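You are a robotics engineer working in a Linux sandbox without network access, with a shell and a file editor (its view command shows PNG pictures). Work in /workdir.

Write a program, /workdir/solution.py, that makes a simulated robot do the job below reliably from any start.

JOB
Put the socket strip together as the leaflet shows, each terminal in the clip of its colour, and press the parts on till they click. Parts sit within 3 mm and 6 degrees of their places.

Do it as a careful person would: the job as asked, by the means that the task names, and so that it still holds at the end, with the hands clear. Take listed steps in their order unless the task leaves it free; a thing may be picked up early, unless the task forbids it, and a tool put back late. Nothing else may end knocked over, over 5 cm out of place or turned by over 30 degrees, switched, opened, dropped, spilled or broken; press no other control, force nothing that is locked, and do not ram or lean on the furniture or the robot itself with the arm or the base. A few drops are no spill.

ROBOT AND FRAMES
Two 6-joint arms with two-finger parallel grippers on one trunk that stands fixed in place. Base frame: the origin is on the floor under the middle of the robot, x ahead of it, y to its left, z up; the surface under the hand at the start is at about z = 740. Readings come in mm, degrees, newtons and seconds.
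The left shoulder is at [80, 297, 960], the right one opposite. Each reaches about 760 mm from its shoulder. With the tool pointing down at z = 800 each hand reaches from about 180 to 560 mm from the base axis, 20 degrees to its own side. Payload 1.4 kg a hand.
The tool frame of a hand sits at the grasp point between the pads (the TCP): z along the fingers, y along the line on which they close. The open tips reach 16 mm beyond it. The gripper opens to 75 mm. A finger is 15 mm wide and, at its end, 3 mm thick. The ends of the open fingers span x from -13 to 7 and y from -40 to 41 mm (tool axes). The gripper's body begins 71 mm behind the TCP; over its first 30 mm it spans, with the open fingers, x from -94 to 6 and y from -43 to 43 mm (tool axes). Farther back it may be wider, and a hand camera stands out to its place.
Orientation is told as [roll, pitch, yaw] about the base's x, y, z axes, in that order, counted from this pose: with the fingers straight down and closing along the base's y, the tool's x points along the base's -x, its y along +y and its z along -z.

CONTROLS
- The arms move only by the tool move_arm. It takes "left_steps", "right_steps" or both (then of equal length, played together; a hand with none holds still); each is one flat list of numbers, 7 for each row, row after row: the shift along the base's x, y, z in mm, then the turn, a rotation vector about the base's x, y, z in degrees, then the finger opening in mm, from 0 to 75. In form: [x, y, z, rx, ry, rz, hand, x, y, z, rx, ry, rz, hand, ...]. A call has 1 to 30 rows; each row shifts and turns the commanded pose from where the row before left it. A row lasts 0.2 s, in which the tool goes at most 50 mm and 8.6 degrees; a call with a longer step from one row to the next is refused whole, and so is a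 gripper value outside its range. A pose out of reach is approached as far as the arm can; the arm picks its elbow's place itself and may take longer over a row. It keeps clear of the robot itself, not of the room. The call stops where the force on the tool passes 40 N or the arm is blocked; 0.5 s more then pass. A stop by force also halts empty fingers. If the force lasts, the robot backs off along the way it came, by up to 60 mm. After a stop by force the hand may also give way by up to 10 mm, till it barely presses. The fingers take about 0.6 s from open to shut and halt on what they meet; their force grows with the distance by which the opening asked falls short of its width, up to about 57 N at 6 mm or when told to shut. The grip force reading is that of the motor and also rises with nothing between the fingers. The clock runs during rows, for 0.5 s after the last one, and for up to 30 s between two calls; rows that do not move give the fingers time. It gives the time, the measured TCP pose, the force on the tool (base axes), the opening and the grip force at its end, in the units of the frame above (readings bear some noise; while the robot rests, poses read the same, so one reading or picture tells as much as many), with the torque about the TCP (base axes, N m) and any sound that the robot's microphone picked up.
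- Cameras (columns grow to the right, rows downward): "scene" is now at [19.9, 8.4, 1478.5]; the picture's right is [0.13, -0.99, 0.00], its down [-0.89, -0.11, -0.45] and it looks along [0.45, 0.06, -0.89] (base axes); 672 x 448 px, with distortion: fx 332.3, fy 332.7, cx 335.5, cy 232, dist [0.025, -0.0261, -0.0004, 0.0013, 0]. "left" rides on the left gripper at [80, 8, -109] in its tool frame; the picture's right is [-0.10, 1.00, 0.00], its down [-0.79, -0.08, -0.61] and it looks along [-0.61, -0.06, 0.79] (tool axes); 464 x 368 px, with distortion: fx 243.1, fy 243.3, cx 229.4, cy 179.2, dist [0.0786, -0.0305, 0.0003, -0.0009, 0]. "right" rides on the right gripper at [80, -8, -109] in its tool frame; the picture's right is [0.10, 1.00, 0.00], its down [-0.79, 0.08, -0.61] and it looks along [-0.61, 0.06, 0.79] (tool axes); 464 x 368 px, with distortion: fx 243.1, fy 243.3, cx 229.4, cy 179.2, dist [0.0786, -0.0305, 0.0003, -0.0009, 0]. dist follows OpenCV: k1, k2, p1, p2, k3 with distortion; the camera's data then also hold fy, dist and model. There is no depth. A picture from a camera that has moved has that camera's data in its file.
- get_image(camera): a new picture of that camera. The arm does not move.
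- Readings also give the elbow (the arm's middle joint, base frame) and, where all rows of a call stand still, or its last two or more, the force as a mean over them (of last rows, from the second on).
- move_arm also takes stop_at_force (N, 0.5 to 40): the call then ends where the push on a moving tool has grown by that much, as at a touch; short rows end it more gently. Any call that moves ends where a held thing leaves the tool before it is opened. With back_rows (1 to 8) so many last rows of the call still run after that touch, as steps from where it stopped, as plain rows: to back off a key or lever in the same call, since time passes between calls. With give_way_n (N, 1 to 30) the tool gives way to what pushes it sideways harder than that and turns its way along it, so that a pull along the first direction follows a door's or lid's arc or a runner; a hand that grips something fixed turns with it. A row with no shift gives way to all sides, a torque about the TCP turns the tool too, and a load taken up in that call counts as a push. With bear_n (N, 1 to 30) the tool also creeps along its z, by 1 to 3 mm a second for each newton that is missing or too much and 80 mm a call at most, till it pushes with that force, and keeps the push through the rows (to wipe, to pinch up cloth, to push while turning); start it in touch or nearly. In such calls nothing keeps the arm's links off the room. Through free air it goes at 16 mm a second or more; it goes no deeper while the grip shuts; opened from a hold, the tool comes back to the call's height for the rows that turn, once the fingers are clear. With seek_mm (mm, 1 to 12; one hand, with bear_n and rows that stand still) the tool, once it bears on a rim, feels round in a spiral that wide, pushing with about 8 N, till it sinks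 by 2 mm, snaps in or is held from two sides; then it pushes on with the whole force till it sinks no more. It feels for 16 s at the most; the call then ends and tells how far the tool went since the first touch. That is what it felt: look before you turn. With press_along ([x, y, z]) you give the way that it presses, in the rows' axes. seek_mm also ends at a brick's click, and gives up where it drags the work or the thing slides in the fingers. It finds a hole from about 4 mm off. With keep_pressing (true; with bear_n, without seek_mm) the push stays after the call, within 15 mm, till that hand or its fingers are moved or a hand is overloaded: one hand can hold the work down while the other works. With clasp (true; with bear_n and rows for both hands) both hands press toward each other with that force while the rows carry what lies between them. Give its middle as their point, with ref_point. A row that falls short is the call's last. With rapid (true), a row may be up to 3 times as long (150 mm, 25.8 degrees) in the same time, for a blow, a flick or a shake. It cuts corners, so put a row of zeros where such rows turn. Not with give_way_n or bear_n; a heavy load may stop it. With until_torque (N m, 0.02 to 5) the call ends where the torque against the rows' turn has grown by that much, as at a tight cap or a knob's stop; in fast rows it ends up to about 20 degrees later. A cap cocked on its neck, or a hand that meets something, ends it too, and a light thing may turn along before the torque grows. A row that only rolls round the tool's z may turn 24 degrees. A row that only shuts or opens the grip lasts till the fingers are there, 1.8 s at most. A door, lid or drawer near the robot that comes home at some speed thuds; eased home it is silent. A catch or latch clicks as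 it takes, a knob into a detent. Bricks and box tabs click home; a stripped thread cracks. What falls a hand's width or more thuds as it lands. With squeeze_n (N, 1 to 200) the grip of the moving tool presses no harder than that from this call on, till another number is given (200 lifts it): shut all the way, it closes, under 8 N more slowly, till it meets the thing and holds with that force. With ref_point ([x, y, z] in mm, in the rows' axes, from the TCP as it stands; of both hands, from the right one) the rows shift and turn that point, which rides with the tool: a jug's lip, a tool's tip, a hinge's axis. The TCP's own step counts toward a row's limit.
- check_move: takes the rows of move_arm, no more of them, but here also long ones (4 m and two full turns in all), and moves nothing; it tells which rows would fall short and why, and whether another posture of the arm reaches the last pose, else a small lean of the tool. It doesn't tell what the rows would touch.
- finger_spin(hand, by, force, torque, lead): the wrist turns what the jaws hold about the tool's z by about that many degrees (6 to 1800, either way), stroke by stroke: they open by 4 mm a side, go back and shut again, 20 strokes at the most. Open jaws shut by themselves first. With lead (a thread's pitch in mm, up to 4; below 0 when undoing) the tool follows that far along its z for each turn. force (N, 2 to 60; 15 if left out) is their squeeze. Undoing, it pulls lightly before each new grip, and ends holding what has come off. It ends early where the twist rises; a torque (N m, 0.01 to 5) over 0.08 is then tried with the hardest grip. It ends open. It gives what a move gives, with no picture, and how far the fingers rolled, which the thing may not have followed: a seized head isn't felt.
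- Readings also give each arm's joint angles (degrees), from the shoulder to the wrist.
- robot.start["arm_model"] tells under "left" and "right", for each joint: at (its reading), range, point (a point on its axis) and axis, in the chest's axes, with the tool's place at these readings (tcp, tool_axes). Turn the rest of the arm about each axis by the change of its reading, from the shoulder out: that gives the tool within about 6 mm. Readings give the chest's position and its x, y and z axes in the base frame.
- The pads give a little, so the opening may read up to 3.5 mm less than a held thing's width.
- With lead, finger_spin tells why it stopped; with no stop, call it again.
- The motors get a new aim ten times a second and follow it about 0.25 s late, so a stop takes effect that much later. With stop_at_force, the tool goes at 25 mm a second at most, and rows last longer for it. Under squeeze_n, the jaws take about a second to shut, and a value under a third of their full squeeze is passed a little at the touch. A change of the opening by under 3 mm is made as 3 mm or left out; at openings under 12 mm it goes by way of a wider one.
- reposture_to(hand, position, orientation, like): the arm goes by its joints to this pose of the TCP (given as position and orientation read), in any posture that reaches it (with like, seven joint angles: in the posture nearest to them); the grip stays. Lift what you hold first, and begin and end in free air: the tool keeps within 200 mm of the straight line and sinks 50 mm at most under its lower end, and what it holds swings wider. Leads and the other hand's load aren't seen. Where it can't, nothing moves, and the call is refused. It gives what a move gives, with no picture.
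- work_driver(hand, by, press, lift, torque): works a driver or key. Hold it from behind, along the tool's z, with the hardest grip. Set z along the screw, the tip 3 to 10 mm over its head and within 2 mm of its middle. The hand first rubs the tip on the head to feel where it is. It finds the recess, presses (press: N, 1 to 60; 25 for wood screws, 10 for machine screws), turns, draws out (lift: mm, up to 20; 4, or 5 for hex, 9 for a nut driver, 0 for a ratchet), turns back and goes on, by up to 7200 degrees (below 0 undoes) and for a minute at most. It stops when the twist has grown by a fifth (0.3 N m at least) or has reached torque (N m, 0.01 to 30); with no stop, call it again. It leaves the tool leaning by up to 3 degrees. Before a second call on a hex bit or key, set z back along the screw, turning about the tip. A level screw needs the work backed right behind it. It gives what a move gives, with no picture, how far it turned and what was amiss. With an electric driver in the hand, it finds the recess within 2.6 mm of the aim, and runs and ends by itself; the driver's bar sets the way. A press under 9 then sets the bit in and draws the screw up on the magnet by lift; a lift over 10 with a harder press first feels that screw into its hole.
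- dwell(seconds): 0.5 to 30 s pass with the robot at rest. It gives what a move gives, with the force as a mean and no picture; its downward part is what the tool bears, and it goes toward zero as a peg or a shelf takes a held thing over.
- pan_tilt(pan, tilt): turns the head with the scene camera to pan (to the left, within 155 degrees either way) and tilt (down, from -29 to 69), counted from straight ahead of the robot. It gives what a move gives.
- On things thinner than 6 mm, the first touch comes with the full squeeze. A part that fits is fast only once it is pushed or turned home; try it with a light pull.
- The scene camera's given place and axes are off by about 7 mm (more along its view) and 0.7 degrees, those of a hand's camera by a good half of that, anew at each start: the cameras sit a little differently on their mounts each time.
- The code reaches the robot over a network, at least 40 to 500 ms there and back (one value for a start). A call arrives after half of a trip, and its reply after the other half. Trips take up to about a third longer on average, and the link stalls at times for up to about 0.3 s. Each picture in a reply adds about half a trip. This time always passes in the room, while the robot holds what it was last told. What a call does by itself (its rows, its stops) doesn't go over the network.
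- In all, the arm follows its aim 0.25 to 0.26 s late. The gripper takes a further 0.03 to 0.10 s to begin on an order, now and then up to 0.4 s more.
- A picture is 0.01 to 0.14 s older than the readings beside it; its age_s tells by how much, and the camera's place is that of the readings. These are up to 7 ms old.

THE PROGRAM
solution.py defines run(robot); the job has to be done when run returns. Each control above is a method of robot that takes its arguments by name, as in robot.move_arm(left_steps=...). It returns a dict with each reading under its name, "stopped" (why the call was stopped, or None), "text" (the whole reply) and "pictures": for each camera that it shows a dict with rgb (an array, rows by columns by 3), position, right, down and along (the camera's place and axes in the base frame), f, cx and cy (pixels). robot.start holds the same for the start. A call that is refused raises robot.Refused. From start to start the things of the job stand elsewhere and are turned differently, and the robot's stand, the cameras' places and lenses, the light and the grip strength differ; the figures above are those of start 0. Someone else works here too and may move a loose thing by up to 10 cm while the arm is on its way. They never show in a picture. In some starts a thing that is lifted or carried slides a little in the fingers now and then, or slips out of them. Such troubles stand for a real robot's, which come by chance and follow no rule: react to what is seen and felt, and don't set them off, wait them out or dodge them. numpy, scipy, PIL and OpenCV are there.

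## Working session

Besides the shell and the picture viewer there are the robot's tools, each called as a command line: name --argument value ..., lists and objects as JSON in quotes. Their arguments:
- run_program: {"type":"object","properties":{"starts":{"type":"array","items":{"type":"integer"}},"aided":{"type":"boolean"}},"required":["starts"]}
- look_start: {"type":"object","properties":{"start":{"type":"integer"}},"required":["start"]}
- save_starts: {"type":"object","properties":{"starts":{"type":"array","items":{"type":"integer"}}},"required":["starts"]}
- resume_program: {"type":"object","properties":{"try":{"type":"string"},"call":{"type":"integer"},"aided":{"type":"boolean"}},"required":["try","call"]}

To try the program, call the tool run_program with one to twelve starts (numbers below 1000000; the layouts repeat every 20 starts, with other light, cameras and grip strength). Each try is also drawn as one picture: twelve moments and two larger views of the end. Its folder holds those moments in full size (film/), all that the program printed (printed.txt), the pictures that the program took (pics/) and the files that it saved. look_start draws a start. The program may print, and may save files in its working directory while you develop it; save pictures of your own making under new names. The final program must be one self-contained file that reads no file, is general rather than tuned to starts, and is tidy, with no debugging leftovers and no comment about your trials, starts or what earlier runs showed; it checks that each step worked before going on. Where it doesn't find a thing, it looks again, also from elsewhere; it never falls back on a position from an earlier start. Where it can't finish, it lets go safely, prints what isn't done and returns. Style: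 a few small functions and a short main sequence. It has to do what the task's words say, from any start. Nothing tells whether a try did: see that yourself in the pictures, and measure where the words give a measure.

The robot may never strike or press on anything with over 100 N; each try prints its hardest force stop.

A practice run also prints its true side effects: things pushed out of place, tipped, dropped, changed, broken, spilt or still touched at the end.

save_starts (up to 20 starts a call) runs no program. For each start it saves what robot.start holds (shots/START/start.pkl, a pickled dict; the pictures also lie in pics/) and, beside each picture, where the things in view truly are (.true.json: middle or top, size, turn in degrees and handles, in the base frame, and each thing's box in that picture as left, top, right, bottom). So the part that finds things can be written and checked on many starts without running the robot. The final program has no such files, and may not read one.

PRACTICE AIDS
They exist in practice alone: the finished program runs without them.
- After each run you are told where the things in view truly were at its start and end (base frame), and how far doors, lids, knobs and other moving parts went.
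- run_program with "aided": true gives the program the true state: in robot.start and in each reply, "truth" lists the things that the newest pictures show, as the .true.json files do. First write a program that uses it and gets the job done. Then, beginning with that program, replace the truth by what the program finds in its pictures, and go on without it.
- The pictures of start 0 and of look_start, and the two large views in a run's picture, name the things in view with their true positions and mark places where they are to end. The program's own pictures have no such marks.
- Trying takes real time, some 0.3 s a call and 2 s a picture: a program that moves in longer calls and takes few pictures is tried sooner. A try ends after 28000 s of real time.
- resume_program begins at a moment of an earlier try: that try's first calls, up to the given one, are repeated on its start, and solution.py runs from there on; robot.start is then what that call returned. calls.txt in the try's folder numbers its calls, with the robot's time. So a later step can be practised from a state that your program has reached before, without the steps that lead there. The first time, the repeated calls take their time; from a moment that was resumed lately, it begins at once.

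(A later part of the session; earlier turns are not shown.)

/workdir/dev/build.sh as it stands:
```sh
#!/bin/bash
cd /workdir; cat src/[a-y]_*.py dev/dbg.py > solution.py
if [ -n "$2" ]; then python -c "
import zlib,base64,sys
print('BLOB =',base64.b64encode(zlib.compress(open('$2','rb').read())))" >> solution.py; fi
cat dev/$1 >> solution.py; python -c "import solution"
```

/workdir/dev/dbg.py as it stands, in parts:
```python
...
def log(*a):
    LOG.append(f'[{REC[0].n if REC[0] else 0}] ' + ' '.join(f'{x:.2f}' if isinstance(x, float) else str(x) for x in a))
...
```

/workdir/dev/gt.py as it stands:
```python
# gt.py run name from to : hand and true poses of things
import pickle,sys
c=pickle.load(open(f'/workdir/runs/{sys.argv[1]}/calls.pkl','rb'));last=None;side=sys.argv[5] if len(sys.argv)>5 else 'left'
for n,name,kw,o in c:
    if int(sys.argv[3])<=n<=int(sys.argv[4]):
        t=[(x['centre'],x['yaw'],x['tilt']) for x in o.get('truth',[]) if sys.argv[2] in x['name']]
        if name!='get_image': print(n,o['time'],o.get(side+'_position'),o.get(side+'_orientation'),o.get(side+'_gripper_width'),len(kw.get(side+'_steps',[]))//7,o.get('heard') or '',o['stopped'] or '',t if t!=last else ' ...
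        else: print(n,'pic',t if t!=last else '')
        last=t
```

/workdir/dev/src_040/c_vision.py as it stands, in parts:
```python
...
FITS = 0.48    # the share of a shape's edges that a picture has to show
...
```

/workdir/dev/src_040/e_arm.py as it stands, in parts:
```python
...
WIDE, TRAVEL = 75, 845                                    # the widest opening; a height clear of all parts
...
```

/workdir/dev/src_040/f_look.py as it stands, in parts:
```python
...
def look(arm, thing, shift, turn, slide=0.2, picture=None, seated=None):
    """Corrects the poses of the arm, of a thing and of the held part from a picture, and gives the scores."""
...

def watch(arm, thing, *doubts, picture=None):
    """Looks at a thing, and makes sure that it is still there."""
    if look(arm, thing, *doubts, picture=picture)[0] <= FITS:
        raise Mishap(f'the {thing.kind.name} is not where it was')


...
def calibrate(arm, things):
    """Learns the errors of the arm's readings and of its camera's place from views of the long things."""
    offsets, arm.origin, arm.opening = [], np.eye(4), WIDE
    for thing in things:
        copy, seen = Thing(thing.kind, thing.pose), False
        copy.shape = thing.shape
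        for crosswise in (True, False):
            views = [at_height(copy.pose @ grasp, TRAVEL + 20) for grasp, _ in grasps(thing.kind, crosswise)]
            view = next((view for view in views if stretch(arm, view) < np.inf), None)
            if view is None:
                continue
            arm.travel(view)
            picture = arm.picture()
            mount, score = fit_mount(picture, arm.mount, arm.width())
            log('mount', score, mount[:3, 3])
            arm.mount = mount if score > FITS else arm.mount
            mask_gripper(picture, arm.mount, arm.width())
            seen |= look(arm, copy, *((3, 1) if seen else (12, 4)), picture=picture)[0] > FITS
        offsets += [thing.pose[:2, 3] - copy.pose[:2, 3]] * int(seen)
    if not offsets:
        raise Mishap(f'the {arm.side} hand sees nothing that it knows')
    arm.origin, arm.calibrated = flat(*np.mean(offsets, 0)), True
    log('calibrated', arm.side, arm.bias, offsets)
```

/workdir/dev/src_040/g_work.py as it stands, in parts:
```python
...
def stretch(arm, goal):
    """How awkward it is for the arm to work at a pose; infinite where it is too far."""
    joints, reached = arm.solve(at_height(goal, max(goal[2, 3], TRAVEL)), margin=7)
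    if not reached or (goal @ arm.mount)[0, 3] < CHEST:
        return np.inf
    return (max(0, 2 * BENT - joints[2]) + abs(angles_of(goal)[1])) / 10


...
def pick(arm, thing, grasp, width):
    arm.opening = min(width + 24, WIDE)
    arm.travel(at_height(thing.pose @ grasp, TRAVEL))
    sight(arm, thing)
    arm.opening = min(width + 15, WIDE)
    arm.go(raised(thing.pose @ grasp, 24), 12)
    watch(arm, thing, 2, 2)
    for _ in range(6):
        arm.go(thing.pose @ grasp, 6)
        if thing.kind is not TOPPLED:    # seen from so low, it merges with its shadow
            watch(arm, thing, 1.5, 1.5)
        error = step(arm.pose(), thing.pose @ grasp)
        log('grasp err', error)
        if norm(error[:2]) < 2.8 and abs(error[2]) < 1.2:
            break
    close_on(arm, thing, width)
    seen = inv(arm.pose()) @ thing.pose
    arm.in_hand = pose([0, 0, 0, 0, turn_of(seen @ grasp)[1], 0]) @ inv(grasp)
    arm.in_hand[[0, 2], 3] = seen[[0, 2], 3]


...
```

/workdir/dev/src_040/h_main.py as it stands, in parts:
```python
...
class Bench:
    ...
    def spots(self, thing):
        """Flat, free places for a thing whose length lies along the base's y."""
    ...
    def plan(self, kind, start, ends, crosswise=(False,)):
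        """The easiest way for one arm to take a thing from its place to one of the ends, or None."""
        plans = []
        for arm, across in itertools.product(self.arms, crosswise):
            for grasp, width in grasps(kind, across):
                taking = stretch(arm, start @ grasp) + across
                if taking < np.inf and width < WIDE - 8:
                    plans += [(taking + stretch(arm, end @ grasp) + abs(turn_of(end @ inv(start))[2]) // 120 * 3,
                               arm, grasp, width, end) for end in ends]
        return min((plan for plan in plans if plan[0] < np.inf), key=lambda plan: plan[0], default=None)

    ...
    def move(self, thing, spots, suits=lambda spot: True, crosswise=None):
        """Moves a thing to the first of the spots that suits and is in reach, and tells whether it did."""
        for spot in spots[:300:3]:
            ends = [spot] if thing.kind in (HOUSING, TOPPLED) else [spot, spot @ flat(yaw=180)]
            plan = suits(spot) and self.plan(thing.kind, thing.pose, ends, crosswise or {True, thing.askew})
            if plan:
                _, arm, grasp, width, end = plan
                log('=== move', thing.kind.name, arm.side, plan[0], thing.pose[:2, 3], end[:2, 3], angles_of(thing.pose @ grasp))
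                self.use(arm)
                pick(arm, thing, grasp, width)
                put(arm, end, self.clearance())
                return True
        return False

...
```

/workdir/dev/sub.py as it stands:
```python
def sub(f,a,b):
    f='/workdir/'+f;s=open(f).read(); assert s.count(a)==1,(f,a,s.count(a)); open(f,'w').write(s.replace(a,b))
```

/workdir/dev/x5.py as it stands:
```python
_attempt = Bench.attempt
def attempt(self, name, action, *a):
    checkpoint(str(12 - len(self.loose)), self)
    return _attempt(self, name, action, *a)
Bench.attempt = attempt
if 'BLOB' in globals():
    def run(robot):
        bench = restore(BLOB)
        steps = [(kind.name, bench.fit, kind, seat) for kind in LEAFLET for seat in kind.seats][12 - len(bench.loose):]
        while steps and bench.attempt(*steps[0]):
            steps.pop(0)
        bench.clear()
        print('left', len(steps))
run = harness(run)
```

```bash
cd /workdir && python - <<'EOF'
import glob,re,collections
for f in sorted(sum([glob.glob(f'/workdir/runs/{r}_*/log.txt') for r in '030 031 035 039 040'.split()],[])):
    start=0;out=[]
    for l in open(f):
        m=re.match(r'\[(\d+)\]',l)
        if not m: continue
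        if '===' in l: start=int(m[1])
        if 'MISHAP' in l: out.append(f"{l.split('MISHAP')[1].strip()[:60]} +{int(m[1])-start}")
    if out: print(f.split('/')[-2],dict(collections.Counter(out)))
EOF
```

```text
030_start10 {'rocker the rocker is not where it was +6': 1}
030_start16 {'grommet the grommet is not where it was +4': 1, 'carrier it slipped out of the fingers +8': 2}
030_start17 {'grommet it is out of reach +16': 6}
030_start19 {'carrier the carrier is not where it was +4': 1}
030_start29 {'grommet the grommet is not where it was +4': 1}
030_start31 {'cover the housing is not where it was +24': 1, 'cover it is out of reach +24': 5}
030_start34 {'blue terminal the blue terminal is not where it was +4': 1}
031_start22 {'carrier it slipped out of the fingers +8': 1}
031_start24 {'carrier it slipped out of the fingers +10': 1, 'carrier it is not in sight +14': 1, 'carrier it is not in sight +16': 1, 'carrier it is not in sight +18': 1, 'carrier it is not in sight +20': 1, 'carrier it is not in sight +22': 1, 'carrier it is not in sight +24': 1, 'carrier it is not in sight +26': 1, 'carrier it is not in sight +28': 1, 'carrier it is not in sight +30': 1}
031_start27 {'grommet the grommet is not where it was +4': 1, 'grommet the grommet is not where it was +6': 1}
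031_start32 {'brown terminal it is not in sight +4': 1, 'brown terminal it is not in sight +6': 1, 'brown terminal it is not in sight +8': 1, 'brown terminal it is not in sight +10': 1, 'brown terminal it is not in sight +12': 1, 'brown terminal it is not in sight +14': 1, 'brown terminal it is not in sight +16': 1, 'brown terminal it is not in sight +18': 1, 'brown terminal it is not in sight +20': 1, 'brown terminal it is not in sight +22': 1}
031_start51 {'switch no arm can bring it to its place +33': 1, 'switch no arm can bring it to its place +37': 1, 'switch no arm can bring it to its place +39': 1, 'switch no arm can bring it to its place +41': 1, 'switch no arm can bring it to its place +43': 1, 'switch no arm can bring it to its place +45': 1, 'switch no arm can bring it to its place +47': 1, 'switch no arm can bring it to its place +49': 1, 'switch no arm can bring it to its place +51': 1, 'switch no arm can bring it to its place +53': 1}
035_start24 {'switch the switch is not where it was +4': 1}
035_start32 {'socket it slipped out of the fingers +8': 1}
035_start35 {'grommet the grommet is not where it was +4': 1}
035_start39 {'grommet the grommet is not where it was +4': 1, 'grommet the grommet is not where it was +2': 6, 'grommet the grommet lies at another angle +2': 3}
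035_start46 {'grommet the grommet is not where it was +4': 1}
035_start51 {'housing the housing is not where it was +9': 1, 'brown terminal no arm can bring it to its place +17': 1, 'brown terminal the brown terminal is not where it was +5': 1, 'brown terminal the brown terminal is not where it was +4': 1, 'brown terminal the brown terminal is not where it was +12': 1, 'brown terminal no arm can bring it to its place +14': 3, 'brown terminal the brown terminal is not where it was +7': 1, 'brown terminal the brown terminal is not where it was +6': 2}
039_start100 {'grommet the grommet is not where it was +4': 1}
039_start101 {'brown terminal the housing is not where it was +20': 1}
039_start105 {'switch the switch is not where it was +4': 1}
039_start106 {'blue terminal the blue terminal is not where it was +4': 1}
039_start109 {'housing the housing is not where it was +12': 1}
039_start110 {'grommet the grommet is not where it was +4': 1}
039_start111 {'switch no arm can bring it to its place +33': 1, 'switch no arm can bring it to its place +37': 1, 'switch no arm can bring it to its place +39': 1, 'switch no arm can bring it to its place +41': 1, 'switch no arm can bring it to its place +13': 1, 'switch no arm can bring it to its place +17': 1, 'switch no arm can bring it to its place +19': 1, 'switch no arm can bring it to its place +21': 1, 'switch no arm can bring it to its place +23': 1, 'switch no arm can bring it to its place +25': 1}
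040_start111 {'cover the cover is not where it was +7': 1, 'cover the cover is not where it was +6': 9}
040_start115 {'housing the housing is not where it was +12': 1}
040_start116 {'brown terminal the brown terminal is not where it was +12': 1, 'carrier it slipped out of the fingers +8': 1}
040_start118 {'socket no arm can bring it to its place +37': 1}
040_start131 {'carrier the grasp missed +9': 1, 'carrier the grasp missed +8': 7, 'carrier the grasp missed +10': 2}
040_start151 {'cover the cover is not where it was +6': 1}
```

```bash
cd /workdir && grep -B4 MISHAP runs/040_start151/log.txt | cut -c1-150; grep -B3 MISHAP runs/030_start10/log.txt | cut -c1-150;  grep -B3 MISHAP runs/031_start27/log.txt | cut -c1-150; grep -E "=== move" runs/040_start151/log.txt runs/040_start118/log.txt | cut -c1-150; grep -B3 MISHAP runs/040_start118/log.txt | cut -c1-150
```

```text
[483]    fit 230 cover [ 0.18  0.12  0.   -0.18  0.34  0.41 -3.41  1.    0.   -0.    0.    0.6 ] score [0.97] [380.]
[483]    fit 231 cover [ 0.08  0.1   0.03 -0.17  0.37  0.46 -0.91  0.69  0.   -0.    0.    0.15] score [0.97] [380.]
[485]    fit 232 cover [ 0.56  0.13 -0.13 -0.06 -0.13 -0.07 -2.48  1.24  0.    0.    0.   -0.79] score [0.27] [362.]
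[485]    fit 233 cover [ 0.11 -0.15 -0.03 -0.06 -0.04 -0.01 -7.7   9.77 -0.    0.    0.   -0.02] score [0.27] [357.]
[485] MISHAP cover the cover is not where it was
[316]    fit 148 rocker [-0.05  0.03 -0.08 -0.02  0.   -0.02 -0.17 -0.35 -0.01] score [0.] [70.]
[316]    fit 149 rocker [ 0.07 -0.1   0.34  0.08 -0.01  0.12 20.94 26.51 -2.16] score [0.28] [60.]
[316] WIDER (10, 4, 0.2) [0.] [0.28]
[316] MISHAP rocker the rocker is not where it was
[162]    fit 87 grommet [ 0.65  0.03 -0.03 -0.   -0.05  0.24 -2.27  0.29 -0.24] score [0.04] [66.]
[162]    fit 88 grommet [  0.23   0.07   0.1    0.05  -0.01   0.08 -13.24  24.54  -0.19] score [0.28] [36.]
[162] WIDER (10, 4, 0.2) [0.04] [0.28]
[162] MISHAP grommet the grommet is not where it was
--
[170]    fit 98 grommet [-0.02  0.08  0.03 -0.   -0.02  0.    0.56 -0.15 -0.02] score [0.65] [70.]
[172]    fit 99 grommet [-0.03 -0.09 -0.17 -0.08  0.   -0.08 -0.09 -1.37  0.3 ] score [0.46] [70.]
[172]    fit 100 grommet [ 0.04  0.03 -0.01 -0.03 -0.01 -0.19 -1.57 -1.5   7.42] score [0.4] [61.]
[172] MISHAP grommet the grommet is not where it was
runs/040_start151/log.txt:[4] === move housing left 4.49 [530.07 163.87] [420. 140.] [   0.  -15. -102.]
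runs/040_start151/log.txt:[176] === move carrier left 8.00 [613.39 460.7 ] [480.  432.5] [  0. -35.  12.]
runs/040_start151/log.txt:[232] === move socket left 9.12 [539.98 -19.13] [517.5  72.5] [  0. -35.  -0.]
runs/040_start151/log.txt:[310] === move switch right 8.00 [540.96 -99.15] [540.  -17.5] [  0. -35.  -0.]
runs/040_start151/log.txt:[323] === move switch left 9.04 [540.  -17.5] [532.5  72.5] [  0. -35.  -0.]
runs/040_start151/log.txt:[404] === move rocker right 4.31 [ 463.97 -140.35] [472.5 -17.5] [  0. -15.  90.]
runs/040_start151/log.txt:[462] === move cover right 9.03 [618.96 -87.95] [487.5 -92.5] [  0. -35.  -0.]
runs/040_start151/log.txt:[479] === move cover left 8.90 [487.5 -92.5] [532.5 155. ] [  0. -35.  -0.]
runs/040_start151/log.txt:[489] === move cover right 5.53 [ 547.64 -122.39] [487.5 -92.5] [ -0. -15.  -0.]
runs/040_start151/log.txt:[512] === move cover left 8.90 [487.5 -92.5] [540.  147.5] [  0. -35.  -0.]
runs/040_start118/log.txt:[4] === move housing left 4.24 [510.98 105.55] [390.   87.5] [  0. -15. -96.]
runs/040_start118/log.txt:[195] === move carrier left 6.18 [599.02 436.19] [435. 425.] [  0. -25.  -0.]
runs/040_start118/log.txt:[407] === move cover right 5.95 [ 569.58 -161.92] [ 420.  -182.5] [ -0. -15.  -0.]
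[276] SEATED 0.97
[276] checkpoint 7
[276] served 45 45
[276] MISHAP socket no arm can bring it to its place
```

```bash
cd /workdir && python - <<'EOF'
exec(open('dev/sub.py').read())
sub('src/f_look.py',"    offsets, arm.origin, arm.opening = [], np.eye(4), WIDE\n","    offsets, best, arm.origin, arm.opening = [], FITS, np.eye(4), WIDE\n")
sub('src/f_look.py',"            arm.mount = mount if score > FITS else arm.mount\n","            if score > best:\n                arm.mount, best = mount, score\n")
sub('src/f_look.py','''def watch(arm, thing, *doubts, picture=None):
    """Looks at a thing, and makes sure that it is still there."""
    if look(arm, thing, *doubts, picture=picture)[0] <= FITS:''','''def watch(arm, thing, *doubts, picture=None, hidden=0):
    """Looks at a thing, of which some share may be hidden, and makes sure that it is still there."""
    if look(arm, thing, *doubts, picture=picture)[0] <= FITS * (1 - hidden):''')
sub('src/g_work.py',"            watch(arm, thing, 1.5, 1.5)\n","            watch(arm, thing, 1.5, 1.5, hidden=0.3)\n")
sub('src/h_main.py',"for spot in spots[:300:3]:","for spot in spots[:300:3] + spots[300::15]:")
EOF
timeout 560 python dev/plan2.py "range(11,400,20)" | cut -c1-330
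```

```text
11 [ 0 16] <hous l [528 171]>[405 170]> brl grl bll grl grl <carr l [611 472]>[480 440]> cal <sock r [540 -11]>[472   5]> sol <sock r [ 543 -170]>[472   5]> sol <swit r [542 -90]>[472   5]> swl rol <rock r [ 463 -132]>[472  -2]> rol <cove r [616 -80]>[382 177]> col 23s
31 [-4  3] <hous l [523 158]>[405 155]> brl grl bll grl grl <carr l [606 459]>[472 425]> cal <sock r [535 -24]>[465  -2]> sol sor <swit r [ 537 -103]>[465  -2]> swl rol <rock r [ 458 -145]>[465  -2]> rol <cove r [611 -93]>[472 -77]> <cove l [470 -76]>[540 155]> col 37s
51 [-6 -7] <hous l [521 147]>[397 147]> brl grl bll grl grl <carr l [604 448]>[472 410]> cal <sock r [533 -35]>[465 -17]> sol sor <swit r [ 535 -114]>[465 -17]> swl rol <rock r [ 456 -156]>[465  -2]> rol <cove r [ 609 -104]>[465 -85]> <cove l [461 -83]>[532 147]> col 37s
71 [0 6] <hous l [528 161]>[405 162]> brl grl bll grl grl <carr l [611 462]>[480 425]> cal <sock r [540 -21]>[472  -2]> sol sor <swit r [ 542 -100]>[472  -2]> swl rol <rock r [ 463 -142]>[472  -2]> rol <cove r [616 -90]>[472 -70]> <cove l [475 -68]>[540 162]> col 38s
91 [1 8] <hous l [529 163]>[412 162]> brl grl bll grl grl <carr l [612 464]>[480 432]> cal <sock r [541 -19]>[472  -2]> sol <sock r [ 544 -178]>[472  -2]> sol <swit r [543 -98]>[472  -2]> swl rol <rock r [ 464 -140]>[382  80]> rol <cove r [617 -88]>[472 -70]> <cove l [470 -70]>[390 162]> col 35s
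111 [ -3 -10] <hous l [524 144]>[405 140]> brl grl bll grl grl <carr l [607 445]>[472 410]> cal <sock r [536 -38]>[465 -17]> sol sor <swit r [ 538 -117]>[465 -17]> swl rol <rock r [ 459 -159]>[465 -10]> rol <cove r [ 612 -107]>[472 -92]> <cove l [473 -90]>[540 140]> col 36s
131 [ 0 14] <hous l [527 169]>[405 170]> brl grl bll grl grl <carr l [610 470]>[472 440]> cal <sock r [539 -13]>[465  -2]> sol <sock r [ 542 -172]>[465  -2]> sol <swit r [541 -92]>[465  -2]> swl rol <rock r [ 462 -134]>[465  -2]> rol FAIL cover no arm can bring it to its place strip [446 151] parts [[645, -77]] 147s
151 [-23 -13] <hous l [504 141]>[382 140]> brl grl bll grl grl <carr l [587 442]>[450 410]> cal <sock r [516 -41]>[442 -25]> sol sor swr rol ror <cove r [ 592 -110]>[ 450 -122]> cor 17s
171 [8 0] <hous l [536 155]>[412 155]> brl grl bll grl grl <carr l [619 456]>[487 425]> cal <sock r [548 -27]>[480 -10]> sol sor <swit r [ 550 -106]>[480 -10]> swl rol <rock r [ 471 -148]>[480  -2]> rol <cove r [624 -96]>[480 -77]> <cove l [480 -76]>[555 170]> col 38s
191 [ 9 -5] <hous l [537 149]>[420 147]> brl grl bll grl grl <carr l [620 450]>[487 417]> cal <sock r [549 -33]>[480 -17]> sol sor <swit r [ 551 -112]>[480 -17]> swl <rock r [470 -74]>[480  -2]> rol <rock r [ 472 -154]>[480  -2]> rol <cove r [ 625 -102]>[480 -85]> <cove l [480 -84]>[555 147]> col 38s
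211 [-14   0] brl grl bll grl <hous l [524 155]>[390 155]> grl <carr l [596 455]>[465 417]> cal <sock r [525 -28]>[457 -10]> sol sor <swit r [ 527 -107]>[457 -10]> swl rol <rock r [ 448 -149]>[457  -2]> rol <cove r [601 -97]>[457 -77]> col 21s
231 [-4 35] brl <hous l [528 189]>[405 192]> grl bll grl grl <carr l [606 491]>[472 455]> cal <sock l [535   7]>[465 387]> sol <sock r [ 538 -151]>[465  20]> sol <swit r [537 -71]>[465  20]> swl rol <rock r [ 458 -113]>[465  -2]> rol <cove r [611 -61]>[472 -40]> col 23s
251 [-4  3] <hous l [523 158]>[405 155]> brl grl bll grl grl <carr l [606 459]>[472 425]> cal <sock r [535 -24]>[465  -2]> sol sor <swit r [ 537 -103]>[465  -2]> swl rol <rock r [ 458 -145]>[465  -2]> rol <cove r [611 -93]>[472 -77]> <cove l [473 -82]>[555 155]> col 35s
```

```bash
cd /workdir && python dev/gt.py 040_start151 housing 516 530 | cut -c1-150; python dev/gt.py 040_start111 housing 650 657 | cut -c1-150
```

```text
516 pic [([441.0, 118.0, 759.0], -91.0, 0)]
517 954.2 [478.6, -75.3, 790.9] [-1.8, -34.6, -1.1] 20.4 8   
518 pic 
519 956.7 [479.5, -76.2, 768.0] [-2.0, -34.9, -1.6] 20.4 7   
520 pic 
521 958.5 [478.5, -75.3, 766.2] [-1.9, -34.5, -1.6] 20.4 4   
522 pic 
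523 960.6 [478.7, -75.4, 766.1] [-2.1, -34.4, -1.5] 3.7 5   
524 963.1 [478.4, -74.1, 846.9] [-2.0, -34.2, -1.5] 3.7 9   
525 965.8 [536.4, 166.3, 849.8] [-2.0, -35.4, -1.4] 3.7 10   
526 968.4 [532.5, 160.8, 773.2] [-1.0, -35.4, -2.9] 3.7 10   
527 970.5 [534.2, 161.8, 761.3] [-1.7, -35.7, -2.4] 3.7 7   
528 972.3 [533.8, 161.4, 760.5] [-2.0, -35.6, -1.8] 9.6 5   
529 974.3 [534.5, 161.4, 787.8] [-2.3, -36.0, -1.6] 9.6 7   
530 976.7 [535.2, 161.3, 853.7] [-2.5, -36.6, -1.5] 75.1 7   
650 1218.0 [478.8, -83.6, 765.2] [-1.7, -34.8, -2.1] 3.8 5   [([466.0, 114.0, 759.0], -105.0, 0)]
651 1220.6 [478.7, -81.4, 845.4] [-1.4, -34.5, -2.4] 3.8 9   
652 1223.6 [573.6, 162.4, 849.5] [-1.7, -36.0, -1.8] 3.8 11   
653 1226.3 [571.4, 155.7, 771.4] [-1.1, -35.9, -3.1] 3.8 10   
654 1228.2 [571.4, 155.8, 761.0] [-1.1, -36.0, -3.1] 3.8 6   
655 1230.1 [572.8, 155.2, 760.7] [-1.1, -36.3, -3.1] 9.5 5   
656 1232.3 [575.7, 154.4, 788.8] [-1.3, -36.8, -3.0] 9.5 7   
657 1235.0 [577.2, 153.9, 854.3] [-1.5, -37.4, -2.9] 28.4 7   
```

```bash
cd /workdir && python - <<'EOF'
exec(open('dev/sub.py').read())
sub('src/h_main.py','''        """The easiest way for one arm to take a thing from its place to one of the ends, or None."""
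        plans = []
''','''        """The easiest way for one arm to take a thing from its place to one of the ends, or None."""
        def cost(arm, tool):
            camera = (inv(self.strip.pose) @ tool @ arm.mount)[:3, 3]
            return np.inf if (abs(camera) < self.strip.shape.size * [0.5, 0.5, 1] + 20).all() else stretch(arm, tool)

        plans = []
''')
sub('src/h_main.py',"taking = stretch(arm, start @ grasp) + across","taking = cost(arm, start @ grasp) + across")
sub('src/h_main.py',"plans += [(taking + stretch(arm, end @ grasp) + abs","plans += [(taking + cost(arm, end @ grasp) + abs")
EOF
(timeout 560 python dev/plan2.py "range(11,400,40)" > /tmp/p1.txt &  timeout 560 python dev/plan2.py "range(31,400,40)" > /tmp/p2.txt; wait); cat /tmp/p1.txt /tmp/p2.txt | sed 's/.*cal//' | cut -c1-330
```

```text
 <sock r [540 -11]>[472   5]> sol <sock r [ 543 -170]>[472   5]> sol <swit r [542 -90]>[472   5]> swl rol <rock r [ 463 -132]>[472  -2]> rol <cove r [616 -80]>[382 177]> col 23s
 <sock r [533 -35]>[465 -17]> sol sor <swit r [ 535 -114]>[465 -17]> swl rol <rock r [ 456 -156]>[465  -2]> rol <cove r [ 609 -104]>[465 -85]> <cove l [461 -83]>[532 147]> col 38s
 <sock r [541 -19]>[472  -2]> sol <sock r [ 544 -178]>[472  -2]> sol <swit r [543 -98]>[472  -2]> swl rol <rock r [ 464 -140]>[382  80]> rol <cove r [617 -88]>[472 -70]> <cove l [470 -70]>[390 162]> col 35s
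 <sock r [539 -13]>[465  -2]> sol <sock r [ 542 -172]>[465  -2]> sol <swit r [541 -92]>[465  -2]> swl rol <rock r [ 462 -134]>[465  -2]> rol FAIL cover no arm can bring it to its place strip [446 151] parts [[645, -77]] 149s
 <sock r [548 -27]>[480 -10]> sol sor <swit r [ 550 -106]>[480 -10]> swl rol <rock r [ 471 -148]>[480  -2]> rol <cove r [624 -96]>[480 -77]> <cove l [480 -76]>[555 170]> col 38s
 <sock r [525 -28]>[457 -10]> sol sor <swit r [ 527 -107]>[457 -10]> swl rol <rock r [ 448 -149]>[457  -2]> rol <cove r [601 -97]>[457 -77]> col 21s
 <sock r [535 -24]>[465  -2]> sol sor <swit r [ 537 -103]>[465  -2]> swl rol <rock r [ 458 -145]>[465  -2]> rol <cove r [611 -93]>[472 -77]> <cove l [473 -82]>[555 155]> col 35s
 <hous l [398 135]>[397 132]> <sock r [532 -51]>[465 -32]> sol sor <hous l [406 139]>[397 132]> swr <hous l [401 137]>[397 132]> ror ror <cove r [ 608 -120]>[ 465 -130]> cor 18s
 <sock r [547 -14]>[472  -2]> sol <sock r [ 550 -173]>[472  -2]> sol <swit r [549 -93]>[472  -2]> swl rol <rock r [ 470 -135]>[472  -2]> rol <cove r [623 -83]>[480 -62]> <cove l [482 -61]>[532 170]> col 39s
 <sock r [553 -27]>[480 -10]> sol sor <swit r [ 555 -106]>[480 -10]> swl <rock r [474 -68]>[480  -2]> rol <rock r [ 476 -148]>[480  -2]> rol FAIL cover no arm can bring it to its place strip [471 138] parts [[660, -107]] 154s
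 <sock r [535 -24]>[465  -2]> sol sor <swit r [ 537 -103]>[465  -2]> swl rol <rock r [ 458 -145]>[465  -2]> rol <cove r [611 -93]>[472 -77]> <cove l [470 -76]>[540 155]> col 37s
 <sock r [540 -21]>[472  -2]> sol sor <swit r [ 542 -100]>[472  -2]> swl rol <rock r [ 463 -142]>[472  -2]> rol <cove r [616 -90]>[472 -70]> <cove l [475 -68]>[540 162]> col 38s
 <sock r [536 -38]>[465 -17]> sol sor <swit r [ 538 -117]>[465 -17]> swl rol <rock r [ 459 -159]>[465 -10]> rol <cove r [ 612 -107]>[472 -92]> <cove l [473 -90]>[540 140]> col 36s
 <sock r [516 -41]>[442 -25]> sol sor swr rol ror <cove r [ 592 -110]>[ 450 -122]> cor 18s
 <sock r [549 -33]>[480 -17]> sol sor <swit r [ 551 -112]>[480 -17]> swl <rock r [470 -74]>[480  -2]> rol <rock r [ 472 -154]>[480  -2]> rol <cove r [ 625 -102]>[480 -85]> <cove l [480 -84]>[555 147]> col 38s
 <sock l [535   7]>[465 387]> sol <sock r [ 538 -151]>[465  20]> sol <swit r [537 -71]>[465  20]> swl rol <rock r [ 458 -113]>[465  -2]> rol <cove r [611 -61]>[472 -40]> col 24s
 <sock r [535 -44]>[465 -25]> sol sor <swit r [ 537 -123]>[375  65]> swl <rock r [456 -85]>[375  57]> rol <rock r [ 458 -165]>[375  57]> rol <cove r [ 611 -113]>[472 -92]> <cove l [471 -92]>[555 155]> col 38s
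 <sock r [545 -19]>[472  -2]> sol <sock r [ 548 -178]>[472  -2]> sol <swit r [547 -98]>[472  -2]> swl rol <rock r [ 468 -140]>[382  80]> rol <cove r [621 -88]>[480 -70]> <cove l [480 -69]>[562 185]> col 41s
 <sock r [542 -27]>[472 -10]> sol sor <swit r [ 544 -106]>[472 -10]> swl rol <rock r [ 465 -148]>[472  -2]> rol <cove r [618 -96]>[480 -77]> <cove l [482 -75]>[525 155]> col 40s
 <sock r [540 -25]>[472 -10]> sol sor <swit r [ 542 -104]>[472 -10]> swl rol <rock r [ 463 -146]>[472  -2]> rol <cove r [616 -94]>[472 -77]> <cove l [472 -78]>[532 155]> col 38s
```

```bash
cd /workdir && dev/build.sh x5.py
```

```text
(no output)
```

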